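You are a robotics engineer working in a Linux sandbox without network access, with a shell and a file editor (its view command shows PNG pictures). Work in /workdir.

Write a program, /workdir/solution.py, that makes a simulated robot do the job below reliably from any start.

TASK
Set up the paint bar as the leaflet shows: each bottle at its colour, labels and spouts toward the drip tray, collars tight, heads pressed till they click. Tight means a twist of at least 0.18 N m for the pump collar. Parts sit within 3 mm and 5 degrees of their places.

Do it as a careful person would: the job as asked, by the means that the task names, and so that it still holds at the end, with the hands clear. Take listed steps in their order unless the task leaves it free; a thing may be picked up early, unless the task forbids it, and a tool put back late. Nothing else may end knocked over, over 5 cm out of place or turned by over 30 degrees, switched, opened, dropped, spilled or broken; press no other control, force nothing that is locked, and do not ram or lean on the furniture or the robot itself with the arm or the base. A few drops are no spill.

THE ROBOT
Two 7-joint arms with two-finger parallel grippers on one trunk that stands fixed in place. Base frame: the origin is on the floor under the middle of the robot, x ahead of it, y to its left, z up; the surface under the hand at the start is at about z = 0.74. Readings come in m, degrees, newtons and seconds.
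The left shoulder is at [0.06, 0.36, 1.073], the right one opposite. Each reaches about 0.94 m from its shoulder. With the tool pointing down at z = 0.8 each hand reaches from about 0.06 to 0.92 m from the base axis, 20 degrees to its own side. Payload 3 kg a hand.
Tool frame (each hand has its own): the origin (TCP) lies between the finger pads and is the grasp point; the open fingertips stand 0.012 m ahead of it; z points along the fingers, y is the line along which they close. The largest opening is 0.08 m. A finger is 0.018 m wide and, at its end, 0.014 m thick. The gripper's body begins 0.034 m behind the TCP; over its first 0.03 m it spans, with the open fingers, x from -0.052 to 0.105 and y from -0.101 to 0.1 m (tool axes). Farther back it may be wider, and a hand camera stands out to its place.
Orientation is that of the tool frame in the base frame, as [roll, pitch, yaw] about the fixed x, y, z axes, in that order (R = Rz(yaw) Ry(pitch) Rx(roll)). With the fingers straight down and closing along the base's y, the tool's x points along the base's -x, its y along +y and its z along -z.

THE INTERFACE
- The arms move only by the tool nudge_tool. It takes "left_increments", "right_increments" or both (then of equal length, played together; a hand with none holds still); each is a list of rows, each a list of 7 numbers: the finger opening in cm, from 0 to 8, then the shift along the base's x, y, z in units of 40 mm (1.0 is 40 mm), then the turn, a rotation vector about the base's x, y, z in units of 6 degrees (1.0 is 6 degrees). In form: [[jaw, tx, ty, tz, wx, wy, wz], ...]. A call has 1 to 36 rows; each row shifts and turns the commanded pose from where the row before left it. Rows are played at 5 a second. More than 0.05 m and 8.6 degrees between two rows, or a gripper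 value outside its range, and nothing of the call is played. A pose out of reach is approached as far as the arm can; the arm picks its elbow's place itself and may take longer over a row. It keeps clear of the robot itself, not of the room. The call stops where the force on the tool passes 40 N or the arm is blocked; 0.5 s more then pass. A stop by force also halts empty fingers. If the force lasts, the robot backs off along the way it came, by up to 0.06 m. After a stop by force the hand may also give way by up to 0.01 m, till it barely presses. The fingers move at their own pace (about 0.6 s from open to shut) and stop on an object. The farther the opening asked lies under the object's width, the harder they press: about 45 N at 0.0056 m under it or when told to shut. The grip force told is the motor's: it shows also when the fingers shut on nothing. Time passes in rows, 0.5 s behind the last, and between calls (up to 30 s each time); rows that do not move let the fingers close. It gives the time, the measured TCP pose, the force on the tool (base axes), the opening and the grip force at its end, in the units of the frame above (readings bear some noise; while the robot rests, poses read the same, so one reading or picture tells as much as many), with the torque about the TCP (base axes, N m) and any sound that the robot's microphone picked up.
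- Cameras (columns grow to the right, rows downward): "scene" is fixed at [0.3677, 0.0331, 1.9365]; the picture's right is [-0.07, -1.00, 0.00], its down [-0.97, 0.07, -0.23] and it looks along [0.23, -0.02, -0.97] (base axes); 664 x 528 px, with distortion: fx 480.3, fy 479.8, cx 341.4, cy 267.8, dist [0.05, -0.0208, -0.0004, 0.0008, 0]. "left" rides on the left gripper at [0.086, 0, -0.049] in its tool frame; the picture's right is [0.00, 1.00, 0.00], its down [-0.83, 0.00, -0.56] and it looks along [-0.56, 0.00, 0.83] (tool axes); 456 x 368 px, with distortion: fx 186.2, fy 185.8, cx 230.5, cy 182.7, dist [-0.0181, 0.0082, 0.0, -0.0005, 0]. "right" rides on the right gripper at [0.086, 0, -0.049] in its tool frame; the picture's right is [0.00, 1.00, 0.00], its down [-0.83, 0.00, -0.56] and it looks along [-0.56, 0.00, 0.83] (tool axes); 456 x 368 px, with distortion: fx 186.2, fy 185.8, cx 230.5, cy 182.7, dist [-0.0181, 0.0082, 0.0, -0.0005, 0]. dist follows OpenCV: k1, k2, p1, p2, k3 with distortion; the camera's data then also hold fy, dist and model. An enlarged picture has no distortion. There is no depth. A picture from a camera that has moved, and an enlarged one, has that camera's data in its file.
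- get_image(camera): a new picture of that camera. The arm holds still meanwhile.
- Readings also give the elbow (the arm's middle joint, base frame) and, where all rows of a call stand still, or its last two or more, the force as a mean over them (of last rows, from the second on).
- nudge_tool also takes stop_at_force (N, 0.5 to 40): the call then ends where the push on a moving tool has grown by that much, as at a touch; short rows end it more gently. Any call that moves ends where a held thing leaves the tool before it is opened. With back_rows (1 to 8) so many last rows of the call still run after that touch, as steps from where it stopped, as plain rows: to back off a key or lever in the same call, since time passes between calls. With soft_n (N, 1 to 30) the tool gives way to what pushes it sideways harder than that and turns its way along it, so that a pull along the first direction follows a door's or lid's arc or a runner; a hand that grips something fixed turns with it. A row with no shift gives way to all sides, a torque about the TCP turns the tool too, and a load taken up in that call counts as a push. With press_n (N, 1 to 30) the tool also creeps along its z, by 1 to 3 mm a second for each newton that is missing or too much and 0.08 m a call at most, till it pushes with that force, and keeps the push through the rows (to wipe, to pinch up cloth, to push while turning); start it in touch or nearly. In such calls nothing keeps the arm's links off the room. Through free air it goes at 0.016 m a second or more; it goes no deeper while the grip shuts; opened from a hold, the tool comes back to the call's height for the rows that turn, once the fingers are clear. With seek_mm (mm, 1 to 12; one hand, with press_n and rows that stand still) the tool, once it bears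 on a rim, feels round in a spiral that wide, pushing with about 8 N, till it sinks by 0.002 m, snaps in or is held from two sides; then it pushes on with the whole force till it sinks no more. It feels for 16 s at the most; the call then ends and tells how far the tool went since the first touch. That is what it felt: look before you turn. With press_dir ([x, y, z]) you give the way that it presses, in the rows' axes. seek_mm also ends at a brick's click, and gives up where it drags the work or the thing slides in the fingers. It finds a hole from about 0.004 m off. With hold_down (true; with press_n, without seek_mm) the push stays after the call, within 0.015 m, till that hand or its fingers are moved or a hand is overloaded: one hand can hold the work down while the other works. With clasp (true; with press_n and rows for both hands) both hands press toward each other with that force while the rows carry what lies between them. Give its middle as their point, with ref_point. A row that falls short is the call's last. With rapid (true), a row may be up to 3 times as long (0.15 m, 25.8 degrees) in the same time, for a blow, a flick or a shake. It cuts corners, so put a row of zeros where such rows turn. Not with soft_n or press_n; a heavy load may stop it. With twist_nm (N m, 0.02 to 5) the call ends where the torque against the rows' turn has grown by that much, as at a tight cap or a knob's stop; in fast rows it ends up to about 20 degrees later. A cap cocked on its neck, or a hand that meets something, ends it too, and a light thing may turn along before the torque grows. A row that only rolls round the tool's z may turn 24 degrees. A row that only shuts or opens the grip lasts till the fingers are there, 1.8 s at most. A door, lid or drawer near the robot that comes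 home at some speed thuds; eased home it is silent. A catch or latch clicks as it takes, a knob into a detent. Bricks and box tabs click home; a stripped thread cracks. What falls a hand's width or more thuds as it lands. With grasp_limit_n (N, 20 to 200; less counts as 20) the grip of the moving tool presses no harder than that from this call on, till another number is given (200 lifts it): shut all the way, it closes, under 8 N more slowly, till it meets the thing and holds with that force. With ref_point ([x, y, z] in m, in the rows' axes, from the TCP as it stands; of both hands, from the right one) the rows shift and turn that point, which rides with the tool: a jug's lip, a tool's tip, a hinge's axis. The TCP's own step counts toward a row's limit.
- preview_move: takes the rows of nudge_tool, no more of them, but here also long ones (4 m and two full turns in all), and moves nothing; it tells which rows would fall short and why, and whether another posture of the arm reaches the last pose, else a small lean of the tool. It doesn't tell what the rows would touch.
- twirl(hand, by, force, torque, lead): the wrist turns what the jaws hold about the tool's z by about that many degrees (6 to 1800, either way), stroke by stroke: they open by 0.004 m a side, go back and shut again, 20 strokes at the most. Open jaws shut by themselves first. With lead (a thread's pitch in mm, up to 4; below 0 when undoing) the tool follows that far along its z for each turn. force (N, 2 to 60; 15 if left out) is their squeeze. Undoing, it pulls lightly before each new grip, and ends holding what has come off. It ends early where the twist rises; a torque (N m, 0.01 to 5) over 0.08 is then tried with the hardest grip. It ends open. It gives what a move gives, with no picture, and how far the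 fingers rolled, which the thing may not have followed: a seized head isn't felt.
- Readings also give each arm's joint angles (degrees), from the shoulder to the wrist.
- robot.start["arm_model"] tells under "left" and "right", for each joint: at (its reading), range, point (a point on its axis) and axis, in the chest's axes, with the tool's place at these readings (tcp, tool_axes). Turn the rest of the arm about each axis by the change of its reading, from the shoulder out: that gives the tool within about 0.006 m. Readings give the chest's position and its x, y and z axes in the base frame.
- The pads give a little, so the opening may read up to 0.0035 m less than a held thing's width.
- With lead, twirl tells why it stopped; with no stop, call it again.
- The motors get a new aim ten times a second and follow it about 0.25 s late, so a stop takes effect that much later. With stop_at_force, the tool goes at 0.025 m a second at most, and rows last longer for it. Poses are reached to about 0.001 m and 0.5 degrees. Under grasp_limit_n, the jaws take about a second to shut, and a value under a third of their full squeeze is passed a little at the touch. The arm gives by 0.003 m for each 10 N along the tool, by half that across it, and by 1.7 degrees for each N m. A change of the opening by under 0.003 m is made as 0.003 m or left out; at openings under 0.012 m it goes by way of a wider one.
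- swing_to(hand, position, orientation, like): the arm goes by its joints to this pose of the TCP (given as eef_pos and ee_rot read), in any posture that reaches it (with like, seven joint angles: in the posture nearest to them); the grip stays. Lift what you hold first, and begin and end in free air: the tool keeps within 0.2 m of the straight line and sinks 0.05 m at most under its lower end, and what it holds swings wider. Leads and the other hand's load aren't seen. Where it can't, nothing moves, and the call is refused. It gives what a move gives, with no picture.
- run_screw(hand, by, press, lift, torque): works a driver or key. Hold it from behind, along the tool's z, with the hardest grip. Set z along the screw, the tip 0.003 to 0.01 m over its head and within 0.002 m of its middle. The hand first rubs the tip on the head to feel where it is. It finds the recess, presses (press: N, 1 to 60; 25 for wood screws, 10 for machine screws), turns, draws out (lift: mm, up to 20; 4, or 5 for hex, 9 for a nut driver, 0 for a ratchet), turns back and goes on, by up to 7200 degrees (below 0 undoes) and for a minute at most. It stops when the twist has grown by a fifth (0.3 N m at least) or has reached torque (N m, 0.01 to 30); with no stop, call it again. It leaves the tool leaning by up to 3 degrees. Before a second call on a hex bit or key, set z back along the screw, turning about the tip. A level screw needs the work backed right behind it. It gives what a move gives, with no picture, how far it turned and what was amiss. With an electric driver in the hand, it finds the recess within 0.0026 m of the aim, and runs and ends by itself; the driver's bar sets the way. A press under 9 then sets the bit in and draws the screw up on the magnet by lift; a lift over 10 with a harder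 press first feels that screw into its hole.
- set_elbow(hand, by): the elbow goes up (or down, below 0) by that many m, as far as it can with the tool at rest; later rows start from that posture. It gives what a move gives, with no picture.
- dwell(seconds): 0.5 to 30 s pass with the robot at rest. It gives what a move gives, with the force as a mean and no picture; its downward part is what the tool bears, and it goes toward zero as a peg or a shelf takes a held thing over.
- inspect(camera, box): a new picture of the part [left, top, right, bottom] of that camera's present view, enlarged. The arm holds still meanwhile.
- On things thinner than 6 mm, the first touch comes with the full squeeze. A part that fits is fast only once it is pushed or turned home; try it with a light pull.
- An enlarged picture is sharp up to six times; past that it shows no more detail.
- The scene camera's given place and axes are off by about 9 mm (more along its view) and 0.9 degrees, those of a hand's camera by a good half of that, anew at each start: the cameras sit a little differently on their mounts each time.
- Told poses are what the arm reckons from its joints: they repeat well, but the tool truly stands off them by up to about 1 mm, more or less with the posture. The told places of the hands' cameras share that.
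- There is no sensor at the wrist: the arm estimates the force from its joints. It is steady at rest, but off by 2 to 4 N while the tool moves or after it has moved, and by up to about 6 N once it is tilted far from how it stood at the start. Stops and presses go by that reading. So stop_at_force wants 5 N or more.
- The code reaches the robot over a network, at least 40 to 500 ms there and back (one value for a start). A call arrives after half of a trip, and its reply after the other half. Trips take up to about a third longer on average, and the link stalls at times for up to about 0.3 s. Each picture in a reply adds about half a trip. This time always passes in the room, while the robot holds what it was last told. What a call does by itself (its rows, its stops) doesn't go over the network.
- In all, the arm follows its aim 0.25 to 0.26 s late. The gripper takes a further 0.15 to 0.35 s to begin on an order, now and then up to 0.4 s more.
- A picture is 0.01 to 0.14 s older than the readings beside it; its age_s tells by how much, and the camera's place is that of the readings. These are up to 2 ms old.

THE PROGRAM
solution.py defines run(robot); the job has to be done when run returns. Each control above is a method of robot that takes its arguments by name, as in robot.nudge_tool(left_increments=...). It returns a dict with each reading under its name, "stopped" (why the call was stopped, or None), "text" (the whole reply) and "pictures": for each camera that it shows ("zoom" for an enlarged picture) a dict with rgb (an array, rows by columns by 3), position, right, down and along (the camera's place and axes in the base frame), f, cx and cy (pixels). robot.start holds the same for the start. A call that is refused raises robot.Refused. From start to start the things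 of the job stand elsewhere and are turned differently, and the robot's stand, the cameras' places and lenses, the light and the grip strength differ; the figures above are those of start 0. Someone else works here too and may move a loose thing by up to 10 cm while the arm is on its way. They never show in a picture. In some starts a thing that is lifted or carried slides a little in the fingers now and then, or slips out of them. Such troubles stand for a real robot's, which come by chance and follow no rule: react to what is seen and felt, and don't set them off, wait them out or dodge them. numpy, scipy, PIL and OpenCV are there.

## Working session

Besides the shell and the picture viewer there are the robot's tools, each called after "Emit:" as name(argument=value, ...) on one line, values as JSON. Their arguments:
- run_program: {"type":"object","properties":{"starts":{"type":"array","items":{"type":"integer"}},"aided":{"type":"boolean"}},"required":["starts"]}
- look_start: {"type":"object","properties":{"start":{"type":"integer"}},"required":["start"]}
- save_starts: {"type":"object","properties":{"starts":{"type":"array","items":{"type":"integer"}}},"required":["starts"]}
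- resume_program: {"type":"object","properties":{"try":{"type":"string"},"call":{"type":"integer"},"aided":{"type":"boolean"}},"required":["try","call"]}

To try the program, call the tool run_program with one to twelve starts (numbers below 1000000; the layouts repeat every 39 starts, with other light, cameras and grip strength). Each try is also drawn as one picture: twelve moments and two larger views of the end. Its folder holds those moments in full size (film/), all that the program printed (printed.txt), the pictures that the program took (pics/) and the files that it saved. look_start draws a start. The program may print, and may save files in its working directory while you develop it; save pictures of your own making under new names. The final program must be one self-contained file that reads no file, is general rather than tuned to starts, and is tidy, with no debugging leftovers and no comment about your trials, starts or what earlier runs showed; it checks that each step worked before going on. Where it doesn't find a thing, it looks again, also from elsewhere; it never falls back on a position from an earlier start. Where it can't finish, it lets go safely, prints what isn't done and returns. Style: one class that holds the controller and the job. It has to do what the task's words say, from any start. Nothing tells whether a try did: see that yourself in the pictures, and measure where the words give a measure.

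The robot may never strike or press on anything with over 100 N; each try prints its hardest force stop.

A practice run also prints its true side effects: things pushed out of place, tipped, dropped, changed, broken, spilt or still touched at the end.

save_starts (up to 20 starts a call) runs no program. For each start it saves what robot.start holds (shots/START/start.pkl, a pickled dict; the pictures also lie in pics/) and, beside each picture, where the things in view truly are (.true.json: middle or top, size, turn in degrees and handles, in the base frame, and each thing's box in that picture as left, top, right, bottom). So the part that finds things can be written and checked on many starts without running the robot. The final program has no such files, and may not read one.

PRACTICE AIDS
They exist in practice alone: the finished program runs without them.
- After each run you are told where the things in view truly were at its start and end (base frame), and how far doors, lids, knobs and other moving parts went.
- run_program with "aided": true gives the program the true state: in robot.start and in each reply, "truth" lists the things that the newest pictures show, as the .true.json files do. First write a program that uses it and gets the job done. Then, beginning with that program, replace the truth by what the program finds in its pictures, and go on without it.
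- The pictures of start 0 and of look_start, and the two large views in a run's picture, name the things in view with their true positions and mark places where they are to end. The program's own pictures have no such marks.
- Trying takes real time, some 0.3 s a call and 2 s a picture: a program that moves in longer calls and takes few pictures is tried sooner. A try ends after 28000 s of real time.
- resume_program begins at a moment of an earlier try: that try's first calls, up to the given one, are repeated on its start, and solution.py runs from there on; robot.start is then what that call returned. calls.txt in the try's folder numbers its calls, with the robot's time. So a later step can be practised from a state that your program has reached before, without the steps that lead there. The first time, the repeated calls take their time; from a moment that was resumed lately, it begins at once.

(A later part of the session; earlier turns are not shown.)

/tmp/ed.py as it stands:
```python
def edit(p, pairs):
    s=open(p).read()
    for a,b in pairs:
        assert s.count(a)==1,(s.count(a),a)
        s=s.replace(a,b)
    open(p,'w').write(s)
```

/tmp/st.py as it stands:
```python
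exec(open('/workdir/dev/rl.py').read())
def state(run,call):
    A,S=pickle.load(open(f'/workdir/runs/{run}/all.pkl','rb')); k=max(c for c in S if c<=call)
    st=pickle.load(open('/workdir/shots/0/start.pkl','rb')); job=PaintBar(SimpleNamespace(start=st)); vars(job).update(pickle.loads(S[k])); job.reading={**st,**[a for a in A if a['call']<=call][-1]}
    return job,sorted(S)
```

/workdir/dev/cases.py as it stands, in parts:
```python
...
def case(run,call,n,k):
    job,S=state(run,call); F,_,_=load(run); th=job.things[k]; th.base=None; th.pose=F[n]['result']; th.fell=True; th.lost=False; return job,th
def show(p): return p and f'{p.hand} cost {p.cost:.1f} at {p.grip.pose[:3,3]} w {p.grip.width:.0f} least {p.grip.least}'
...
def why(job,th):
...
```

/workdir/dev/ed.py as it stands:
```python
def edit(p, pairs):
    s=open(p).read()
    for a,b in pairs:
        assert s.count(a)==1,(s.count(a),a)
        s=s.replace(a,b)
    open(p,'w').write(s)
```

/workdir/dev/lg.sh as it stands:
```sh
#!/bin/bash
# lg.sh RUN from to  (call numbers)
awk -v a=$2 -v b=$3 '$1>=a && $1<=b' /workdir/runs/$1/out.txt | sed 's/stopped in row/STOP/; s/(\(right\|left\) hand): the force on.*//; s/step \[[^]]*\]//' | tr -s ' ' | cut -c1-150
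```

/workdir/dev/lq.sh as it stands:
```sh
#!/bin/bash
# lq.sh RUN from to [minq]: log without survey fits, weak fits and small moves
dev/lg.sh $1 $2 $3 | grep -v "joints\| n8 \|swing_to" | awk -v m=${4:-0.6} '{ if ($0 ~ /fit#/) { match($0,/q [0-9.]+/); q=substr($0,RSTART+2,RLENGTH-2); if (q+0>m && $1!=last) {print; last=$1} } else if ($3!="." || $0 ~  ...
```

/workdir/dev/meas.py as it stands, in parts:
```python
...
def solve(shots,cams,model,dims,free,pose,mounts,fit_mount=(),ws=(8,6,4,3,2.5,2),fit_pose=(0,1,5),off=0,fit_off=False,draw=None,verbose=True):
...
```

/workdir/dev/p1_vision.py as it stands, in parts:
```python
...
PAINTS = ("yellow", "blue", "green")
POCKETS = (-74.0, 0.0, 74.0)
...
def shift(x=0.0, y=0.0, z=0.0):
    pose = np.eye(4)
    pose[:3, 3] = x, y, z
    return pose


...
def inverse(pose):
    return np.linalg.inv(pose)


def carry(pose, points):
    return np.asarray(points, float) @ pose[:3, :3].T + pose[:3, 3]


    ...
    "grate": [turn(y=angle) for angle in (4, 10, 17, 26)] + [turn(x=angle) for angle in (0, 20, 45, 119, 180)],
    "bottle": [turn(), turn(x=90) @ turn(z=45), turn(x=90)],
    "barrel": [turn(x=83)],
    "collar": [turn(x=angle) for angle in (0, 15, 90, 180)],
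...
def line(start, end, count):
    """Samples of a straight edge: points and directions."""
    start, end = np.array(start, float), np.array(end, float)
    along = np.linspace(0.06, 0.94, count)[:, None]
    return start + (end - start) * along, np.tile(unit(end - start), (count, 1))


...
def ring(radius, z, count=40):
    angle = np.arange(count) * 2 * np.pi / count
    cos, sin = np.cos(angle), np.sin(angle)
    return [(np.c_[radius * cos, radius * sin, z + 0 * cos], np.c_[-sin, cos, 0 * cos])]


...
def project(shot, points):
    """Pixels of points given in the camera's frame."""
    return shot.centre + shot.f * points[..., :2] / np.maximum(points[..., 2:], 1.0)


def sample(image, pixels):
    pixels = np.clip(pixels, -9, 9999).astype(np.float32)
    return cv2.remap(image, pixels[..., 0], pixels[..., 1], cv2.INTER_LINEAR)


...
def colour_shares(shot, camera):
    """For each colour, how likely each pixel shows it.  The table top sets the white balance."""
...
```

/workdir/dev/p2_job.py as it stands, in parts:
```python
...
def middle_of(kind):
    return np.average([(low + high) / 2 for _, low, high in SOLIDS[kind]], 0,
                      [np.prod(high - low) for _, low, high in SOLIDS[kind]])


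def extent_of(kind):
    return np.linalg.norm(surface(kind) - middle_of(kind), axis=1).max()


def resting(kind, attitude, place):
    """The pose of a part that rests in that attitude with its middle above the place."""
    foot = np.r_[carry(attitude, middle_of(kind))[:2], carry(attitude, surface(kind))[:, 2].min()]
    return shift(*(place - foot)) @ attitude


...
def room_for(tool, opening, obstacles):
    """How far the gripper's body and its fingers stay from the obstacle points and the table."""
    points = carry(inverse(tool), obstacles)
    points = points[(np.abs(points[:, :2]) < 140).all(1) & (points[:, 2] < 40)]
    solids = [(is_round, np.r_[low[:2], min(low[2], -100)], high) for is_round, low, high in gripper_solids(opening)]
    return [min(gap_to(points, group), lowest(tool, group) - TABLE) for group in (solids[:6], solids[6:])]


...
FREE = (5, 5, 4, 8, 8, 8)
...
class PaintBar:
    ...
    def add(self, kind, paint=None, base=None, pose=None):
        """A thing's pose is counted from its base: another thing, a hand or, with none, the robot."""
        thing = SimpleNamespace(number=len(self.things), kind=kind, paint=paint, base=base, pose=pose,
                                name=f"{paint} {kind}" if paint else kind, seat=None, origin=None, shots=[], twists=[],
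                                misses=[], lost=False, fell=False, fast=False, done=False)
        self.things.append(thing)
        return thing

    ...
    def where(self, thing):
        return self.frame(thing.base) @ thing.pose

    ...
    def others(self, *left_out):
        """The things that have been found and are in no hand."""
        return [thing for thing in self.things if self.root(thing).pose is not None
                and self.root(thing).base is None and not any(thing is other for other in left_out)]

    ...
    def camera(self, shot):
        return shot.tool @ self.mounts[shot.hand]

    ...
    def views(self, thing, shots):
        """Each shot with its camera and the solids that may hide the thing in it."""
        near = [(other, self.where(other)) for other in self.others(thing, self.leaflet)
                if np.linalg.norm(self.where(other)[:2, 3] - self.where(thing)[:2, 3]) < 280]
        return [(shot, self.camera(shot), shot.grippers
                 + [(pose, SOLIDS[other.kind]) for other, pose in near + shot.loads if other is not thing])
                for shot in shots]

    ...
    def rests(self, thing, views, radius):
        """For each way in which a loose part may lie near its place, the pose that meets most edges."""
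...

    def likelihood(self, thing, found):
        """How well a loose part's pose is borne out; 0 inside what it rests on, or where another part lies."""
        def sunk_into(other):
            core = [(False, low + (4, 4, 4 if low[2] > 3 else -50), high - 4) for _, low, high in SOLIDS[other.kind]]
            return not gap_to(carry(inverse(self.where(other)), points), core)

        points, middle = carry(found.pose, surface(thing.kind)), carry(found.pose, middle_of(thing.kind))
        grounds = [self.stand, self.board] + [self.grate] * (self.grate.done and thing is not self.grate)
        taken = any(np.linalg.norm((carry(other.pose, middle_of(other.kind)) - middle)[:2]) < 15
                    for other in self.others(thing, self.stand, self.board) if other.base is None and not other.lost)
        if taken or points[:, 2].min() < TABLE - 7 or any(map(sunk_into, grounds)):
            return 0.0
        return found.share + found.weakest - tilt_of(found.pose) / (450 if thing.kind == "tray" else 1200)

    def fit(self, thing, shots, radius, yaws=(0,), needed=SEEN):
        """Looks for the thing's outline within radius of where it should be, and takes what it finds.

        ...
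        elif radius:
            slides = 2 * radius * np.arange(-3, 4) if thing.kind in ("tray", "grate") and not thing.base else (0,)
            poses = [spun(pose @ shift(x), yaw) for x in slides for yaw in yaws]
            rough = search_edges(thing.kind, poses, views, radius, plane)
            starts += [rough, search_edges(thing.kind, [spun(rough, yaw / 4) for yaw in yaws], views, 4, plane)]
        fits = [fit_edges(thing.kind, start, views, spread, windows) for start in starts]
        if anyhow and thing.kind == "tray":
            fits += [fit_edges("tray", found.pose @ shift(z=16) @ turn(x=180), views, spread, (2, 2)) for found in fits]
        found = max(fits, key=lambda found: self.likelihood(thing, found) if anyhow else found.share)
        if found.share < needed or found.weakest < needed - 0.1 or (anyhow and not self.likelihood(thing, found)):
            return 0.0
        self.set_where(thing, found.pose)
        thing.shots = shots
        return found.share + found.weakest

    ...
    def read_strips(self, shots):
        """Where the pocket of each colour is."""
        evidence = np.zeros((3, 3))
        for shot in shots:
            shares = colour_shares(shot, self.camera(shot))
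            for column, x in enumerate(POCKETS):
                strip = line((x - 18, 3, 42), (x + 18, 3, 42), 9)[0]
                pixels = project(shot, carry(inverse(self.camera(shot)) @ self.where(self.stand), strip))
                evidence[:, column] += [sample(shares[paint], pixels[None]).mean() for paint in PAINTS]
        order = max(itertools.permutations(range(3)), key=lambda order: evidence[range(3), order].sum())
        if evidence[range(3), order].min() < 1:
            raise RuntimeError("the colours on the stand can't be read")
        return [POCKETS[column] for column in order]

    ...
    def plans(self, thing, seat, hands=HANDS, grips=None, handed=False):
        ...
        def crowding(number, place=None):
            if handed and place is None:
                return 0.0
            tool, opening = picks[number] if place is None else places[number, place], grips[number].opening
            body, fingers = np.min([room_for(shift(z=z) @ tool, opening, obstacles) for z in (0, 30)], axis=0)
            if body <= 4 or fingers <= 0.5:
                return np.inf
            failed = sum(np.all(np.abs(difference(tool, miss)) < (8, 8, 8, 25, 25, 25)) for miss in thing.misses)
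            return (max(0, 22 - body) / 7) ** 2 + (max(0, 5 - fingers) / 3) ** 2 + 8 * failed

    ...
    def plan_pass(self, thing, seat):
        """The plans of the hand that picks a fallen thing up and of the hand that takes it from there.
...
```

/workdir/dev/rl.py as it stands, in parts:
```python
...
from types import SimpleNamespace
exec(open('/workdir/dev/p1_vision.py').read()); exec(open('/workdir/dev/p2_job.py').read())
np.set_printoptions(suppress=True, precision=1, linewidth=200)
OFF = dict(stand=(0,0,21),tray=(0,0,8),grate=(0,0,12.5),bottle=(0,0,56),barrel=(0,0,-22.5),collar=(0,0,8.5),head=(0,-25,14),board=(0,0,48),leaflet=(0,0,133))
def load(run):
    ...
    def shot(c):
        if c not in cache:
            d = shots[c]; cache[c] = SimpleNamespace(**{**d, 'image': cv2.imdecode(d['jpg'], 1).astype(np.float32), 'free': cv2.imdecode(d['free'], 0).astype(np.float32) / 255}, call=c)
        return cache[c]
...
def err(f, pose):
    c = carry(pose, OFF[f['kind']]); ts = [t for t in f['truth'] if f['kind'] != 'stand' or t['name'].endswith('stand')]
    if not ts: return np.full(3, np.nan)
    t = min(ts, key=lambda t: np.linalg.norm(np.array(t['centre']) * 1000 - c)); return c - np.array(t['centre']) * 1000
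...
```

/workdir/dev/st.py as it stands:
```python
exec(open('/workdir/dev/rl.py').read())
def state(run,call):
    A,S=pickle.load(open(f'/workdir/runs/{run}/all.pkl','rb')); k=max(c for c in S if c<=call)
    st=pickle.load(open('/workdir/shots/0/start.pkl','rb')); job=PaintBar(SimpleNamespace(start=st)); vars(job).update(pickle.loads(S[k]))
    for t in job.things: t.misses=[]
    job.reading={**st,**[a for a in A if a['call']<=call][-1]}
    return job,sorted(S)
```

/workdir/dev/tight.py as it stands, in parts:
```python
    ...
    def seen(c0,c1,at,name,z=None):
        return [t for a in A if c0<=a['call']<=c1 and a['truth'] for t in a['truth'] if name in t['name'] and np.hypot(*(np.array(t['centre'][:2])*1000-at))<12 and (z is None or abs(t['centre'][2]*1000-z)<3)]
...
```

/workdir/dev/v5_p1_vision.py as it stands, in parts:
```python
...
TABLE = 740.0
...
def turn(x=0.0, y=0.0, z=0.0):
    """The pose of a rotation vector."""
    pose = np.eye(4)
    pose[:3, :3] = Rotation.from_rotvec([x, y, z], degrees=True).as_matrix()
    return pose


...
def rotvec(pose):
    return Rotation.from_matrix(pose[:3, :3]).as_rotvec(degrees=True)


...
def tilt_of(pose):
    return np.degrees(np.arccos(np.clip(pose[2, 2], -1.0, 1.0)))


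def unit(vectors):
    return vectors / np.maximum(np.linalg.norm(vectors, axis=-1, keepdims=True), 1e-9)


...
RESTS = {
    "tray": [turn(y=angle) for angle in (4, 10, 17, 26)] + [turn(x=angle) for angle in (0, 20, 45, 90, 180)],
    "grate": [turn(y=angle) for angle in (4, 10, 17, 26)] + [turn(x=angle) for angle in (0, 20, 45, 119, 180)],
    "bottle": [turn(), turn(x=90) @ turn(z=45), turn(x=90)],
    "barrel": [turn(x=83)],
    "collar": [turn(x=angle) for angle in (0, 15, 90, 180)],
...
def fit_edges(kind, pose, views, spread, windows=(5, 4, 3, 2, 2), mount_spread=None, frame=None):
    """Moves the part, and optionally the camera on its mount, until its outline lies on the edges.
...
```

```bash
cd /workdir; dev/lg.sh 032_start17 866 880 | grep -v fit#; dev/lg.sh 032_start4 1211 1222| grep -v fit#; python3 - <<'E'
import pickle
for run,a,b in (('032_start17',866,880),('032_start4',1211,1222)):
  A,S=pickle.load(open(f'/workdir/runs/{run}/all.pkl','rb'))
  for r in A:
    if a<=r['call']<=b: print(r['call'],r['name'],r['t'],r.get('right_eef_pos'),r.get('right_ee_rot'),r.get('right_width'),r.get('right_wrist_force'),r.get('right_joint angles') if run.endswith('4') else '',(r['stopped'] or '')[:60])
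E
```

```text
867 2065 . right 5 [ 718. -149.9 788.8] F [-2.2, 0.7, 1.5] T [-0.16, -0.22, 0.06] w 0.0496 
868 2067 . right 6 [ 717.2 -150.2 766.9] F [-1.2, -0.6, 1.7] T [-0.08, -0.19, -0.08] w 0.0496 
869 2068 . right 2 [ 717.7 -149.8 767. ] F [-0.4, -0.4, 1.5] T [0.16, -0.17, 0.09] w 0.0496 
870 2070 . right 2 [ 717.7 -149.9 767.1] F [-0.6, -0.5, 1.7] T [0.12, -0.2, 0.02] w 0.0496 
872 2076 . right 4 [ 718.1 -150.2 773.4] F [-1.3, 0.5, 0.5] T [-0.1, -0.27, 0.05] w 0.0129 
873 2078 . right 2 [ 717.9 -150.1 773.4] F [0.8, -1.0, 0.5] T [-0.08, -0.29, 0.02] w 0.0129 
874 2082 !! the barrel must first be laid down where there is more room
874 2082 set_down right barrel13
876 2092 . joints [-72.0, 27.7, 48.9, 148.5, -121.5, 23.2, 118.4]
877 2095 . right 11 [ 459.9 -439.9 758.4] F [-2.2, 0.0, 1.5] T [-0.31, -0.33, 0.0] w 0.0127 
879 2099 install barrel13
879 2099 hunt barrel13
879 2099 survey
1211 2428 take head14 plan(right cost 1.0 at [ 0. 0. 23.9] head 90 lean 12 yaw 0)
1214 2456 . right 5 [ 723.4 -265.7 805.5] F [-0.4, 0.2, 0.1] T [-0.14, -0.21, 0.1] w 0.0458 
1215 2457 . right 2 [ 722.4 -265.3 805.7] F [0.1, 0.4, 0.2] T [-0.1, -0.14, 0.1] w 0.0458 
1216 2458 . right 2 [ 722.5 -265.3 804.6] F [-0.5, 1.2, 0.3] T [-0.15, -0.11, 0.03] w 0.0458 
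1217 2460 . right 6 [ 724.8 -266.6 787.6] F [0.4, 0.7, 6.2] T [0.11, -0.14, -0.2] w 0.0458 
1218 2461 . right 2 [ 724.2 -265.2 787.7] F [1.1, -0.1, 13.1] T [0.33, -0.34, -0.15] w 0.0458 
1219 2462 . right 2 [ 724.3 -265.6 787.3] F [2.2, -0.1, 14.9] T [0.31, -0.2, -0.14] w 0.0457 
1220 2463 . right 2 [ 723.7 -265.6 787.3] F [3.3, -0.1, 18.5] T [0.54, -0.29, -0.17] w 0.0457 
1220 2463 !! the arm falls short of its goal
1222 2467 install head14
1222 2467 hunt head14
1222 2467 surveyTraceback (most recent call last):
  File "<stdin>", line 5, in <module>
KeyError: 't'
```

```bash
cd /workdir; cat dev/fallentest.py | head -40; cat > dev/lean.py <<'E'
exec(open('/workdir/dev/st.py').read()); import time
def go(run,call,n,k):
    job,S=state(run,call); F,shot,shots=load(run); th=job.things[k]; f=F[n]
    sh=[shot(c) for c,_,_ in f['views']]
    for s in sh: s.loads=[]; s.grippers=[]
    # the spot: where the views' axes meet
    A=np.zeros((3,3)); b=np.zeros(3)
    for s in sh:
        cam=job.camera(s); d=unit(cam[:3,:3]@np.r_[(np.array([227.5,183.5])-s.centre)/s.f,1]); M=np.eye(3)-np.outer(d,d); A+=M; b+=M@cam[:3,3]
    p=np.linalg.solve(A,b); th.base=None; th.fell=True; th.lost=True; th.pose=resting(th.kind,RESTS[th.kind][-1],(*p[:2],TABLE))
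    t=time.time(); views=job.views(th,sh); r=18+extent_of(th.kind)/8
    for a,s in zip(RESTS[th.kind],job.rests(th,views,r)):
        g=fit_edges(th.kind,s,views,FREE,(8,6,5,4,3,2,2))
        if g.share>.55: print('  ',rotvec(a),'q %.2f/%.2f'%(g.share,g.weakest),'tilt %.0f'%tilt_of(g.pose),err(f,g.pose))
    print(run,p,'%.0fs'%(time.time()-t))
if __name__=='__main__':
    RESTS['bottle']=[turn()]+[turn(x=a)@turn(z=r) for a in (30,52,72,106,90) for r in (22,45,68,0)]
    go('032_start6',365,211,7); go('032_start6',371,215,7); go('032_start44',294,202,5)
E
python3 dev/lean.py
```

```text
exec(open('/workdir/dev/rl.py').read()); import time, multiprocessing as mp
G=pickle.load(open('/tmp/fallen.pkl','rb'))
def V(g):
    return [(SimpleNamespace(**{**d,'image':cv2.imdecode(d['jpg'],1).astype(np.float32),'free':cv2.imdecode(d['free'],0).astype(np.float32)/255}),cam,[(p,SOLIDS[n]) for p,n in bl]) for d,cam,bl in g['views']]
def one(i):
    g=G[i]; cv2.setNumThreads(1); kind=g['kind']; views=V(g); job=PaintBar.__new__(PaintBar)
    job.things=[]; job.stand=job.board=job.leaflet=None
    for p,n in g['views'][0][2]:
        t=job.add(n,pose=p)
        if n in('stand','board'): setattr(job,n,t)
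        if n=='tray' and p[2,3]>748: t.lost=True
    job.stand=job.stand or job.add('stand',pose=shift(5000)); job.board=job.board or job.add('board',pose=shift(5000)); job.grate=next((t for t in job.things if t.kind=='grate' and t.pose[2,3]>750),None)
    if job.grate: job.grate.done=True
    else: job.grate=job.add('grate',pose=shift(5000))
    th=job.add(kind,pose=shift(*(g['mid']-middle_of(kind)))); th.fell=True; job.views=lambda t,s:views; t0=time.time()
    ok=job.fit(th,[v[0] for v in views],18+extent_of(kind)/8,needed=RECOGNISED)
    e=carry(th.pose,OFF[kind])-np.array(g['t']['centre'])*1000
    return i,ok,e,tilt_of(th.pose),time.time()-t0,th.pose
if __name__=='__main__':
    kinds=sys.argv[1].split(','); idx=[i for i,g in enumerate(G) if g['kind'] in kinds and (g['kind']!='collar' or g['t']['tilt']>20 or i%4==0)]
    with mp.Pool(2) as P: R=P.map(one,idx,1)
    n=0
    for i,ok,e,tilt,dt,_ in R:
        g=G[i]; near=np.linalg.norm(np.array(g['t']['centre'])[:2]*1000-g['mid'][:2])<32
        good=(ok and np.abs(e).max()<3.5 and abs(tilt-g['t']['tilt'])<6) or (not ok and not near); n+=good
        if not good: print(i,g['run'],g['n'],g['kind'],'views',len(g['views']),'near' if near else 'far','found' if ok else 'NOT',e,'tilt %.0f/%d'%(tilt,g['t']['tilt']),'z',g['t']['foot_top_z'][0])
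    print(n,'of',len(R),'max time %.0f'%max(r[4] for r in R))
   [ 71.1 -13.8  19. ] q 0.69/0.66 tilt 74 [ -5.7 -22.    4.9]
   [72.  0.  0.] q 0.67/0.61 tilt 74 [ -6.8 -21.8   3.4]
   [ 99.8 -41.3  31.2] q 0.62/0.55 tilt 106 [0.5 0.  1.7]
   [ 91.8 -61.9  46.7] q 0.72/0.67 tilt 104 [ 1.  -0.2 -0. ]
   [106.   0.   0.] q 0.76/0.74 tilt 104 [ 0.6 -0.5 -1.6]
   [ 84.9 -35.2  35.2] q 0.57/0.44 tilt 90 [  3.3 -19.4  -5.8]
   [ 78.3 -52.8  52.8] q 0.56/0.53 tilt 93 [ -5.7 -29.5   5. ]
032_start6 [448.2  59.7 749.1] 95s
   [ 71.1 -13.8  19. ] q 0.66/0.57 tilt 73 [ -6.1 -22.1   5.4]
   [72.  0.  0.] q 0.68/0.61 tilt 74 [ -5.9 -22.1   5. ]
   [104.5 -20.3  15.3] q 0.55/0.53 tilt 106 [ 3.7 -0.8  2.1]
   [ 91.8 -61.9  46.7] q 0.79/0.74 tilt 103 [ 0.9 -0.4 -0.5]
   [106.   0.   0.] q 0.71/0.68 tilt 104 [-0.1 -0.7 -1.4]
032_start6 [467.7  94.5 758.6] 18s
   [ 45.6 -30.7  63. ] q 0.66/0.61 tilt 52 [-0.1  0.7  1.8]
   [52.  0.  0.] q 0.82/0.74 tilt 54 [-0.4 -0.5  1.2]
032_start44 [533.8 168.5 741.2] 49s
```

```bash
cd /workdir; python3 - <<'E'
exec(open('dev/ed.py').read())
edit('dev/p1_vision.py', [("""    "bottle": [turn(), turn(x=90) @ turn(z=45), turn(x=90)],
""","""    "bottle": [turn()] + [turn(x=angle) @ turn(z=roll) for angle in (30, 52, 72, 122, 106, 90) for roll in (60, 30, 0)],
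""")])
edit('dev/p2_job.py', [("""    def likelihood(self, thing, found):
        \"\"\"How well a loose part's pose is borne out; 0 inside what it rests on, or where another part lies.\"\"\"
""","""    def paints_at(self, points, shots):
        \"\"\"How much the shots show of each paint at the points.\"\"\"
        evidence = np.zeros(len(PAINTS))
        for shot in shots:
            shares = colour_shares(shot, self.camera(shot))
            pixels = project(shot, carry(inverse(self.camera(shot)), points))[None]
            evidence += [sample(shares[paint], pixels).mean() for paint in PAINTS]
        return evidence

    def likelihood(self, thing, found, shots):
        \"\"\"How well a loose part's pose is borne out; 0 inside what it rests on, or where another part is.\"\"\"
"""),
("""                    for other in self.others(thing, self.stand, self.board) if other.base is None and not other.lost)
        if taken or points[:, 2].min() < TABLE - 7 or any(map(sunk_into, grounds)):
            return 0.0
""","""                    for other in self.others(thing, self.stand, self.board)
                    if (other.base is None or other.kind == thing.kind) and not other.lost)
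        if taken or points[:, 2].min() < TABLE - 7 or any(map(sunk_into, grounds)):
            return 0.0
        if thing.paint and self.paints_at(carry(found.pose, ring(16, 36, 8)[0][0]), shots)[PAINTS.index(thing.paint)] < 0.5:
            return 0.0
"""),
("(carry(other.pose, middle_of(other.kind)) - middle)","(carry(self.where(other), middle_of(other.kind)) - middle)"),
("""        found = max(fits, key=lambda found: self.likelihood(thing, found) if anyhow else found.share)
        if found.share < needed or found.weakest < needed - 0.1 or (anyhow and not self.likelihood(thing, found)):
            return 0.0
""","""        merits = [self.likelihood(thing, found, shots) if anyhow else found.share for found in fits]
        found = fits[np.argmax(merits)]
        if found.share < needed or found.weakest < needed - 0.1 or not max(merits):
            return 0.0
"""),
("""        evidence = np.zeros((3, 3))
        for shot in shots:
            shares = colour_shares(shot, self.camera(shot))
            for column, x in enumerate(POCKETS):
                strip = line((x - 18, 3, 42), (x + 18, 3, 42), 9)[0]
                pixels = project(shot, carry(inverse(self.camera(shot)) @ self.where(self.stand), strip))
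                evidence[:, column] += [sample(shares[paint], pixels[None]).mean() for paint in PAINTS]
""","""        strips = [carry(self.where(self.stand), line((x - 18, 3, 42), (x + 18, 3, 42), 9)[0]) for x in POCKETS]
        evidence = np.transpose([self.paints_at(strip, shots) for strip in strips])
"""),
("""            body, fingers = np.min([room_for(shift(z=z) @ tool, opening, obstacles) for z in (0, 30)], axis=0)
""","""            stages = [(0, opening), (30, opening)] + [(0, opening / 2), (0, 0)] * (place is None and thing.base is None)
            body, fingers = np.min([room_for(shift(z=z) @ tool, wide, obstacles) for z, wide in stages], axis=0)
"""),
])
E
cat > dev/paint.py <<'E'
exec(open('/workdir/dev/st.py').read()); import glob
rows=[]
for d in sorted(glob.glob('/workdir/runs/03[2]_start*')+glob.glob('/workdir/runs/028_start*')):
    run=d.split('/')[-1]; F,shot,shots=load(run); job,S=state(run,10**6); seen=set()
    for f in F.values():
        if f['kind']=='bottle' and len(f['views']) in (2,3) and f['q']>.7:
            key=tuple(c for c,_,_ in f['views'])
            if key in seen: continue
            seen.add(key); c=carry(f['result'],OFF['bottle']); t=min(f['truth'],key=lambda t:np.linalg.norm(np.array(t['centre'])*1000-c))
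            if np.linalg.norm(np.array(t['centre'])*1000-c)>5: continue
            k=[p in t['name'] for p in PAINTS].index(True)
            e=job.paints_at(carry(f['result'],ring(16,36,8)[0][0]),[shot(c) for c in key])/len(key)
            rows.append((e[k],np.delete(e,k).max(),run,f['n'],PAINTS[k],round(t['tilt'])))
rows.sort(); print(len(rows)); [print('%.2f %.2f'%r[:2],*r[2:]) for r in rows[:12]]; print(sorted((round(r[1],2) for r in rows))[-8:])
E
python3 dev/paint.py
```

```text
254
0.54 0.00 032_start44 496 blue 0
0.56 0.00 028_start9 205 blue 0
0.58 0.00 028_start9 217 blue 0
0.59 0.00 032_start6 238 blue 0
0.60 0.00 032_start8 72 yellow 0
0.60 0.00 028_start52 104 green 0
0.61 0.00 028_start52 100 green 0
0.61 0.00 028_start0 276 blue 0
0.61 0.00 032_start44 943 blue 0
0.61 0.00 028_start9 201 yellow 0
0.62 0.00 028_start3 127 blue 0
0.62 0.00 032_start44 510 green 0
[np.float64(0.01), np.float64(0.01), np.float64(0.01), np.float64(0.01), np.float64(0.01), np.float64(0.01), np.float64(0.01), np.float64(0.02)]
```

```bash
cd /workdir; python3 - <<'E'
exec(open('dev/ed.py').read())
edit('dev/p2_job.py', [("""        if thing.paint and self.paints_at(carry(found.pose, ring(16, 36, 8)[0][0]), shots)[PAINTS.index(thing.paint)] < 0.5:
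""","""        body = carry(found.pose, ring(16, 36, 8)[0][0])
        if thing.paint and self.paints_at(body, shots)[PAINTS.index(thing.paint)] < 0.5:
""")])
E
cat dev/mc.py; cat > /tmp/t.py <<'E'
__name__='x'
exec(open('/workdir/dev/cases.py').read())
for c in [('032_start17',862,489,13),('032_start17',935,520,13),('029_start6',492,264,11),('029_start17',611,329,13)]:
    job,th=case(*c); why(job,th); a,b=job.plan_pass(th,th.seat); print(c,show(a),'|',show(b))
    for h in job.heads: h.base=None; h.pose=None
    a,b=job.plan_pass(th,th.seat); print('  no heads',show(a),'|',show(b))
E
python3 /tmp/t.py
```

```text
__name__,main='x',__name__
exec(open('/workdir/dev/cases.py').read()); import multiprocessing as mp, glob
__name__=main
RUNS=[d.split('/')[-1] for d in sorted(glob.glob('/workdir/runs/027_start*'))]
JOBS={}
def job_for(run,kind):
    if (run,kind) not in JOBS:
        calls=[int(l.split()[0]) for l in open(f'/workdir/runs/{run}/out.txt') if ' install ' in l and kind in l]
        JOBS[run,kind]=[pickle.dumps({k:v for k,v in vars(state(run,c)[0]).items() if k!='robot'}) for c in calls[:3]]
    return JOBS[run,kind]
def sample_case(kind,seed):
    rng=np.random.default_rng(seed)
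    while True:
        job=PaintBar.__new__(PaintBar); js=job_for(RUNS[seed%len(RUNS)],kind); vars(job).update(pickle.loads(js[rng.integers(len(js))]))
        th=next((t for t in job.parts if t.kind==kind and not t.done),None)
        if th is None: continue
        a,b=job.where(th)[:2,3],job.goal(th.seat)[:2,3]; xy=a+(b-a)*max(0,rng.uniform(-.5,1))+rng.normal(0,35,2)
        if 55<carry(inverse(job.board.pose),(*xy,TABLE))[1]: continue
        on=np.all(np.abs(carry(inverse(job.board.pose),(*xy,TABLE))[:2])<115)
        rests={'head':RESTS['head'][:1]+RESTS['head'][2:],'bottle':RESTS['bottle'][2:],'collar':[turn(),turn(x=90),turn(x=180)]}.get(kind,RESTS[kind])
        pose=resting(kind,turn(z=rng.uniform(0,360))@rests[rng.integers(len(rests))],(*xy,TABLE+6.3*on+.3))
        if all(gap_to(carry(inverse(job.where(o)),carry(pose,surface(kind))),SOLIDS[o.kind])>0.05 for o in job.others(th)):
            th.base,th.pose,th.fell=None,pose,True; return job,th
def one(a):
    job,th=sample_case(*a); t=time.time(); lying=make_seat(None,th.pose); pinches=make_pinches(th.kind,th.pose)
    p=job.plan(th,th.seat); r='direct' if p else 'pinch' if pinches and job.plan(th,lying,grips=pinches,among=1) else 'grab' if job.plan(th,lying,grips=pinches+make_grabs(th.kind,th.pose),among=1) else 'NONE'
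    return r,carry(inverse(job.board.pose)@th.pose,middle_of(th.kind))[:2],carry(inverse(job.stand.pose)@th.pose,middle_of(th.kind))[:2],tilt_of(th.pose),a[1]
if __name__=='__main__':
    import collections
    for kind in sys.argv[1].split(','):
        for run in RUNS: job_for(run,kind)
        with mp.Pool(2) as P: R=P.map(one,[(kind,s) for s in range(int(sys.argv[2]))])
        print(kind,collections.Counter(r[0] for r in R))
        print('   '+'; '.join(f'{r[4]}: '+(f'B{r[1].round().astype(int)}' if np.abs(r[1]).max()<190 and np.linalg.norm(r[1])<np.linalg.norm(r[2])+40 else f'S{r[2].round().astype(int)}')+f' t{r[3]:.0f}' for r in R if r[0]=='NONE'))
barrel at [ 730.9 -170.1  757.4] in board [-40.4  29.5  17.5] z axis [-0.98, -0.17, 0.12] y axis [0.12, 0.02, 0.99] board yaw -85
1275 body ok 6 fingers ok 77 both 2
[[  4.2   2.5 560.  -82.4 -20.   24.   45.2   7.7   6.3  20.4]
 [  4.4   5.  568.1 -92.7 -30.   24.   39.1   7.8   5.9  23.7]]
('032_start17', 862, 489, 13) None | None
  no heads None | None
barrel at [ 748.3 -176.9  757.5] in board [-32.2  46.3  17.6] z axis [-0.73, -0.68, 0.11] y axis [0.08, 0.08, 0.99] board yaw -85
1267 body ok 4 fingers ok 28 both 0
[]
('032_start17', 935, 520, 13) None | None
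  no heads right cost 21.9 at [ -3.8  10.6 -11.3] w 32 least 3 | None
barrel at [ 612.1 -100.   751.6] in board [-123.   -97.5   11.6] z axis [0.8, -0.58, 0.12] y axis [-0.1, 0.07, 0.99] board yaw -83
1180 body ok 112 fingers ok 435 both 50
[[   7.3    6.   505.2   70.6  140.    24.    65.1    4.5    8.6    9.2]
 [  11.1    6.   513.3   61.   130.    24.    55.4    6.6    7.9   14.7]
 [   7.2    1.   518.    61.   130.    24.    62.5    7.9    3.4   10.8]
 [  30.9    1.5  518.1   51.4  120.    12.    41.9    6.1    6.2   21.5]
 [   8.2    3.2  519.7 -138.4  -70.    12.    40.     7.5    6.    23.1]
 [   9.5    3.2  519.7   41.6  110.    12.    40.     7.5    6.    23.1]]
('029_start6', 492, 264, 11) right cost 10.4 at [ -3.    9.9 -12.4] w 34 least 3 | None
  no heads right cost 10.4 at [ -3.    9.9 -12.4] w 34 least 3 | None
barrel at [732.3 -61.6 751.8] in board [-148.1   39.1   11.9] z axis [-0.93, -0.36, 0.05] y axis [0.05, 0.02, 1.0] board yaw -86
1451 body ok 170 fingers ok 534 both 164
[[ 11.9   6.  590.5  89.2 160.   36.   37.8   7.6   8.9  24. ]
 [  9.    1.  591.5  89.3 160.   36.   38.8   8.    3.9  23.4]
 [ 18.    6.  603.5  79.1 150.   36.   32.8   7.5   8.8  26.4]
 [  8.3   6.  603.6  89.2 160.   24.   37.8   7.6   8.2  24. ]
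 [  4.6   1.  604.4  89.3 160.   24.   38.8   8.    3.3  23.4]
 [ 15.6   1.  607.3  78.9 150.   36.   26.8   5.    3.7  27.8]]
('029_start17', 611, 329, 13) right cost 8.3 at [ 1.9  5.  30.8] w 15 least 3 | None
  no heads right cost 8.3 at [ 1.9  5.  30.8] w 15 least 3 | None
```

```bash
cd /workdir; awk 'length>120{print FILENAME": "FNR}' dev/p1_vision.py dev/p2_job.py
cat dev/p1_vision.py dev/p2_job.py dev/p3_dev.py dev/e5.py > solution.py; python3 -m py_compile solution.py; du -sh runs; df -h /workdir | tail -1
```

```text
8.4G	runs
/dev/vda        252G   10G   72G  13% /
```

Emit:
run_program(starts=[6,44,2,11,15,1], aided=true)

```text
start 6: the program ran to its end; ended at 2825 s after 1414 calls; force stops 0; side effects: none; picture: runs/033_start6/film.png
truly, at the start (base frame, m): paint bar stand middle [0.753, 0.008, 0.761], turned -180.0 degrees; square yellow paint bottle middle [0.614, 0.184, 0.796], turned 58.0 degrees; pump barrel middle [0.806, -0.13, 0.813], turned -83.0 degrees; square blue paint bottle middle [0.61, 0.371, 0.796], turned -116.0 degrees; pump barrel middle [0.815, -0.199, 0.813], turned -83.0 degrees; square green paint bottle middle [0.766, 0.198, 0.796], turned -146.0 degrees; pump barrel middle [0.824, -0.269, 0.813], turned -83.0 degrees; drip tray middle [0.766, 0.42, 0.748], turned -89.0 degrees; steel grate middle [0.478, 0.519, 0.752], turned 20.0 degrees; pump collar middle [0.617, -0.135, 0.754], turned 19.0 degrees; pump head middle [0.702, -0.143, 0.774], turned -83.0 degrees; pump collar middle [0.543, -0.249, 0.748], turned -167.0 degrees; pump head middle [0.711, -0.212, 0.774], turned -83.0 degrees; pump collar middle [0.646, -0.406, 0.748], turned 32.0 degrees; pump head middle [0.719, -0.282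, 0.774], turned -83.0 degrees; drying board middle [0.723, -0.211, 0.788], turned -83.0 degrees
truly, at the end (base frame, m): paint bar stand middle [0.5, 0.0, 0.761], turned -150.0 degrees; square yellow paint bottle middle [0.581, 0.007, 0.808], turned -150.0 degrees; pump barrel middle [0.581, 0.007, 0.841], turned -72.0 degrees; square blue paint bottle middle [0.517, -0.029, 0.808], turned -150.0 degrees; pump barrel middle [0.517, -0.029, 0.841], turned -36.0 degrees; square green paint bottle middle [0.452, -0.067, 0.808], turned -150.0 degrees; pump barrel middle [0.453, -0.066, 0.841], turned -61.0 degrees; drip tray middle [0.483, 0.031, 0.758], turned -150.0 degrees; steel grate middle [0.483, 0.03, 0.766], turned 31.0 degrees; pump collar middle [0.581, 0.007, 0.86], turned -149.0 degrees; pump head middle [0.569, 0.028, 0.906], turned -150.0 degrees; pump collar middle [0.517, -0.029, 0.86], turned 26.0 degrees; pump head middle [0.505, -0.007, 0.905], turned -150.0 degrees; pump collar middle [0.452, -0.067, 0.86], turned -131.0 degrees; pump head middle [0.44, -0.044, 0.905], turned -151.0 degrees
the tray has slipped out of the fingers
the green bottle has slipped out of the fingers
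the barrel has slipped out of the fingers
the barrel has slipped out of the fingers
the collar has slipped out of the fingers
the head has slipped out of the fingers
the head must first be laid down where there is more room

start 44: the program ran to its end; ended at 2497 s after 1299 calls; force stops 0; side effects: none; picture: runs/033_start44/film.png
truly, at the start (base frame, m): paint bar stand middle [0.731, 0.0, 0.761], turned -16.0 degrees; square yellow paint bottle middle [0.599, 0.349, 0.796], turned -115.0 degrees; pump barrel middle [0.833, -0.192, 0.813], turned -82.0 degrees; square blue paint bottle middle [0.458, 0.396, 0.796], turned -7.0 degrees; pump barrel middle [0.843, -0.261, 0.813], turned -82.0 degrees; square green paint bottle middle [0.59, 0.196, 0.796], turned 85.0 degrees; pump barrel middle [0.853, -0.33, 0.813], turned -82.0 degrees; drip tray middle [0.799, 0.299, 0.748], turned -99.0 degrees; steel grate middle [0.693, 0.347, 0.752], turned 103.0 degrees; pump collar middle [0.512, -0.031, 0.748], turned 15.0 degrees; pump head middle [0.729, -0.207, 0.774], turned -82.0 degrees; pump collar middle [0.427, -0.14, 0.748], turned -49.0 degrees; pump head middle [0.739, -0.276, 0.774], turned -82.0 degrees; pump collar middle [0.504, -0.319, 0.748], turned 91.0 degrees; pump head middle [0.749, -0.345, 0.774], turned -82.0 degrees; drying board middle [0.752, -0.274, 0.788], turned -82.0 degrees
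truly, at the end (base frame, m): paint bar stand middle [0.62, 0.001, 0.761], turned -62.0 degrees; square yellow paint bottle middle [0.614, 0.083, 0.808], turned -62.0 degrees; pump barrel middle [0.614, 0.083, 0.841], turned -63.0 degrees; square blue paint bottle middle [0.651, 0.017, 0.808], turned -62.0 degrees; pump barrel middle [0.651, 0.017, 0.841], turned -102.0 degrees; square green paint bottle middle [0.686, -0.048, 0.808], turned -62.0 degrees; pump barrel middle [0.687, -0.048, 0.841], turned -32.0 degrees; drip tray middle [0.589, -0.017, 0.758], turned -62.0 degrees; steel grate middle [0.588, -0.016, 0.766], turned 119.0 degrees; pump collar middle [0.651, 0.017, 0.86], turned -166.0 degrees; pump head middle [0.592, 0.072, 0.905], turned -62.0 degrees; pump collar middle [0.686, -0.048, 0.86], turned 123.0 degrees; pump head middle [0.629, 0.005, 0.905], turned -61.0 degrees; pump collar middle [0.614, 0.083, 0.86], turned -65.0 degrees; pump head middle [0.665, -0.06, 0.905], turned -61.0 degrees
the tray has slipped out of the fingers
the yellow bottle has slipped out of the fingers
the blue bottle has slipped out of the fingers
the barrel has slipped out of the fingers
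the collar has slipped out of the fingers
the head has slipped out of the fingers

start 2: the program ran to its end; ended at 3026 s after 1491 calls; force stops 0; side effects: none; picture: runs/033_start2/film.png
truly, at the start (base frame, m): paint bar stand middle [0.696, 0.085, 0.761], turned 100.0 degrees; square yellow paint bottle middle [0.597, 0.335, 0.796], turned 11.0 degrees; pump barrel middle [0.853, -0.114, 0.813], turned -65.0 degrees; square blue paint bottle middle [0.553, 0.432, 0.796], turned -168.0 degrees; pump barrel middle [0.883, -0.177, 0.813], turned -65.0 degrees; square green paint bottle middle [0.468, 0.329, 0.796], turned 4.0 degrees; pump barrel middle [0.913, -0.24, 0.813], turned -65.0 degrees; drip tray middle [0.792, 0.422, 0.748], turned -92.0 degrees; steel grate middle [0.695, 0.424, 0.752], turned -79.0 degrees; pump collar middle [0.504, 0.081, 0.748], turned -31.0 degrees; pump head middle [0.758, -0.159, 0.774], turned -65.0 degrees; pump collar middle [0.585, -0.147, 0.748], turned -76.0 degrees; pump head middle [0.788, -0.222, 0.774], turned -65.0 degrees; pump collar middle [0.718, -0.355, 0.752], turned -32.0 degrees; pump head middle [0.818, -0.285, 0.774], turned -65.0 degrees; drying board middle [0.799, -0.217, 0.788], turned -65.0 degrees
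truly, at the end (base frame, m): paint bar stand middle [0.659, 0.06, 0.761], turned 100.0 degrees; square yellow paint bottle middle [0.639, -0.018, 0.808], turned 100.0 degrees; pump barrel middle [0.639, -0.017, 0.841], turned -101.0 degrees; square blue paint bottle middle [0.627, 0.055, 0.808], turned 100.0 degrees; pump barrel middle [0.627, 0.055, 0.841], turned -81.0 degrees; square green paint bottle middle [0.614, 0.127, 0.808], turned 100.0 degrees; pump barrel middle [0.614, 0.127, 0.841], turned -80.0 degrees; drip tray middle [0.695, 0.065, 0.758], turned 100.0 degrees; steel grate middle [0.694, 0.066, 0.766], turned -80.0 degrees; pump collar middle [0.627, 0.055, 0.86], turned 132.0 degrees; pump head middle [0.664, -0.013, 0.905], turned 100.0 degrees; pump collar middle [0.639, -0.018, 0.86], turned 111.0 degrees; pump head middle [0.651, 0.059, 0.906], turned 101.0 degrees; pump collar middle [0.82, -0.285, 0.763], turned -42.0 degrees; pump head middle [0.816, -0.269, 0.774], turned -103.0 degrees
the grate has moved
the yellow bottle has slipped out of the fingers
the barrel has slipped out of the fingers
the barrel isn't where it was
the barrel isn't where it was
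the barrel must first be laid down where there is more room
the barrel has slipped out of the fingers
the collar has slipped out of the fingers
there is no way to take the collar
there is no way to take the collar
there is no way to take the collar
there is no way to take the collar
there is no way to take the collar
there is no way to take the collar
there is no way to take the collar
there is no way to take the collar
there is no way to take the collar
there is no way to take the collar
there is no way to take the collar
there is no way to take the collar
there is no way to take the collar
the head has slipped out of the fingers

start 11: the program ran to its end; ended at 5756 s after 2860 calls; force stops 0; side effects: none; picture: runs/033_start11/film.png
truly, at the start (base frame, m): paint bar stand middle [0.706, 0.054, 0.761], turned -3.0 degrees; square yellow paint bottle middle [0.546, 0.364, 0.796], turned 160.0 degrees; pump barrel middle [0.856, -0.103, 0.813], turned -77.0 degrees; square blue paint bottle middle [0.705, 0.372, 0.796], turned 66.0 degrees; pump barrel middle [0.871, -0.171, 0.813], turned -77.0 degrees; square green paint bottle middle [0.497, 0.187, 0.796], turned -164.0 degrees; pump barrel middle [0.886, -0.239, 0.813], turned -77.0 degrees; drip tray middle [0.797, 0.302, 0.748], turned -87.0 degrees; steel grate middle [0.629, 0.31, 0.752], turned -89.0 degrees; pump collar middle [0.464, -0.128, 0.748], turned 136.0 degrees; pump head middle [0.753, -0.126, 0.774], turned -77.0 degrees; pump collar middle [0.692, -0.211, 0.754], turned -77.0 degrees; pump head middle [0.768, -0.194, 0.774], turned -77.0 degrees; pump collar middle [0.574, -0.252, 0.748], turned 79.0 degrees; pump head middle [0.784, -0.262, 0.774],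 turned -77.0 degrees; drying board middle [0.781, -0.191, 0.788], turned -77.0 degrees
truly, at the end (base frame, m): paint bar stand middle [0.581, 0.041, 0.761], turned 12.0 degrees; square yellow paint bottle middle [0.501, 0.058, 0.808], turned 12.0 degrees; pump barrel middle [0.546, 0.046, 0.79], turned 16.0 degrees; square blue paint bottle middle [0.575, 0.073, 0.808], turned 12.0 degrees; pump barrel middle [0.575, 0.073, 0.841], turned 157.0 degrees; square green paint bottle middle [0.647, 0.09, 0.808], turned 12.0 degrees; pump barrel middle [0.647, 0.09, 0.841], turned -108.0 degrees; drip tray middle [0.589, 0.005, 0.758], turned -168.0 degrees; steel grate middle [0.587, 0.004, 0.766], turned -168.0 degrees; pump collar middle [0.575, 0.073, 0.86], turned -41.0 degrees; pump head middle [0.754, -0.125, 0.773], turned -78.0 degrees; pump collar middle [0.647, 0.09, 0.86], turned 118.0 degrees; pump head middle [0.58, 0.048, 0.905], turned 12.0 degrees; pump collar middle [0.501, 0.058, 0.86], turned -59.0 degrees; pump head middle [0.652, 0.066, 0.905], turned 12.0 degrees
the tray has slipped out of the fingers
the yellow bottle has slipped out of the fingers
the barrel has slipped out of the fingers
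the barrel has slipped out of the fingers
the barrel can't be found
the barrel can't be found
the barrel can't be found
the barrel can't be found
the barrel can't be found
the barrel can't be found
the collar has slipped out of the fingers
the barrel can't be found
the barrel can't be found
the barrel can't be found
the barrel can't be found
the barrel can't be found
the barrel can't be found
the barrel can't be found
the head has slipped out of the fingers
the head has slipped out of the fingers
the head must first be laid down where there is more room
the barrel can't be found
the barrel can't be found
the barrel can't be found
the barrel can't be found
the barrel can't be found
the barrel can't be found
the barrel can't be found

start 15: the program ran to its end; ended at 3098 s after 1545 calls; force stops 0; side effects: none; picture: runs/033_start15/film.png
truly, at the start (base frame, m): paint bar stand middle [0.644, 0.132, 0.761], turned -64.0 degrees; square yellow paint bottle middle [0.492, 0.383, 0.796], turned 71.0 degrees; pump barrel middle [0.834, -0.111, 0.813], turned -93.0 degrees; square blue paint bottle middle [0.482, 0.504, 0.796], turned -63.0 degrees; pump barrel middle [0.83, -0.181, 0.813], turned -93.0 degrees; square green paint bottle middle [0.606, 0.322, 0.796], turned -73.0 degrees; pump barrel middle [0.827, -0.251, 0.813], turned -93.0 degrees; drip tray middle [0.782, 0.486, 0.748], turned -62.0 degrees; steel grate middle [0.608, 0.511, 0.752], turned -84.0 degrees; pump collar middle [0.479, -0.029, 0.748], turned -78.0 degrees; pump head middle [0.729, -0.106, 0.774], turned -93.0 degrees; pump collar middle [0.651, -0.133, 0.754], turned -3.0 degrees; pump head middle [0.725, -0.176, 0.774], turned -93.0 degrees; pump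 collar middle [0.638, -0.296, 0.753], turned -42.0 degrees; pump head middle [0.722, -0.246, 0.774], turned -93.0 degrees; drying board middle [0.738, -0.177, 0.788], turned -93.0 degrees
truly, at the end (base frame, m): paint bar stand middle [0.561, 0.122, 0.761], turned -50.0 degrees; square yellow paint bottle middle [0.54, 0.2, 0.808], turned -50.0 degrees; pump barrel middle [0.54, 0.2, 0.841], turned -50.0 degrees; square blue paint bottle middle [0.587, 0.144, 0.808], turned -49.0 degrees; pump barrel middle [0.587, 0.144, 0.841], turned 161.0 degrees; square green paint bottle middle [0.635, 0.087, 0.808], turned -50.0 degrees; pump barrel middle [0.635, 0.088, 0.841], turned -52.0 degrees; drip tray middle [0.534, 0.098, 0.758], turned -50.0 degrees; steel grate middle [0.533, 0.099, 0.766], turned -51.0 degrees; pump collar middle [0.587, 0.144, 0.86], turned 93.0 degrees; pump head middle [0.521, 0.184, 0.906], turned -50.0 degrees; pump collar middle [0.635, 0.087, 0.86], turned 174.0 degrees; pump head middle [0.567, 0.128, 0.905], turned -50.0 degrees; pump collar middle [0.54, 0.2, 0.86], turned -134.0 degrees; pump head middle [0.616, 0.071, 0.905], turned -50.0 degrees
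the grate has slipped out of the fingers
the blue bottle has slipped out of the fingers
the barrel has slipped out of the fingers
the barrel has slipped out of the fingers
the collar has slipped out of the fingers
the head has slipped out of the fingers
the head must first be laid down where there is more room
the head has slipped out of the fingers

start 1: the program ran to its end; ended at 3137 s after 1497 calls; force stops 0; side effects: none; picture: runs/033_start1/film.png
truly, at the start (base frame, m): paint bar stand middle [0.523, 0.002, 0.761], turned -178.0 degrees; square yellow paint bottle middle [0.443, 0.186, 0.796], turned 75.0 degrees; pump barrel middle [0.87, -0.153, 0.813], turned -64.0 degrees; square blue paint bottle middle [0.703, 0.192, 0.796], turned -26.0 degrees; pump barrel middle [0.901, -0.216, 0.813], turned -64.0 degrees; square green paint bottle middle [0.58, 0.237, 0.796], turned -68.0 degrees; pump barrel middle [0.931, -0.279, 0.813], turned -64.0 degrees; drip tray middle [0.799, 0.243, 0.748], turned -89.0 degrees; steel grate middle [0.586, 0.362, 0.752], turned -176.0 degrees; pump collar middle [0.56, -0.18, 0.748], turned -35.0 degrees; pump head middle [0.776, -0.199, 0.774], turned -64.0 degrees; pump collar middle [0.533, -0.272, 0.748], turned -135.0 degrees; pump head middle [0.806, -0.262, 0.774], turned -64.0 degrees; pump collar middle [0.639, -0.476, 0.748], turned 87.0 degrees; pump head middle [0.837, -0.325, 0.774], turned -64.0 degrees; paint bar leaflet middle [0.951, 0.283, 0.873], turned -87.0 degrees
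truly, at the end (base frame, m): paint bar stand middle [0.52, 0.0, 0.761], turned -148.0 degrees; square yellow paint bottle middle [0.601, 0.011, 0.808], turned -148.0 degrees; pump barrel middle [0.602, 0.01, 0.841], turned -59.0 degrees; square blue paint bottle middle [0.538, -0.029, 0.808], turned -148.0 degrees; pump barrel middle [0.538, -0.029, 0.841], turned -55.0 degrees; square green paint bottle middle [0.475, -0.069, 0.808], turned -148.0 degrees; pump barrel middle [0.475, -0.069, 0.841], turned -77.0 degrees; drip tray middle [0.501, 0.03, 0.758], turned -148.0 degrees; steel grate middle [0.5, 0.03, 0.766], turned -148.0 degrees; pump collar middle [0.475, -0.069, 0.86], turned 141.0 degrees; pump head middle [0.589, 0.032, 0.906], turned -148.0 degrees; pump collar middle [0.601, 0.011, 0.86], turned -130.0 degrees; pump head middle [0.525, -0.008, 0.905], turned -147.0 degrees; pump collar middle [0.538, -0.029, 0.86], turned -49.0 degrees; pump head middle [0.461, -0.048, 0.904], turned -148.0 degrees
the yellow bottle has slipped out of the fingers
the arm falls short of its goal
the barrel has slipped out of the fingers
the barrel has slipped out of the fingers
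the collar has slipped out of the fingers
the head has slipped out of the fingers
the head has slipped out of the fingers
```

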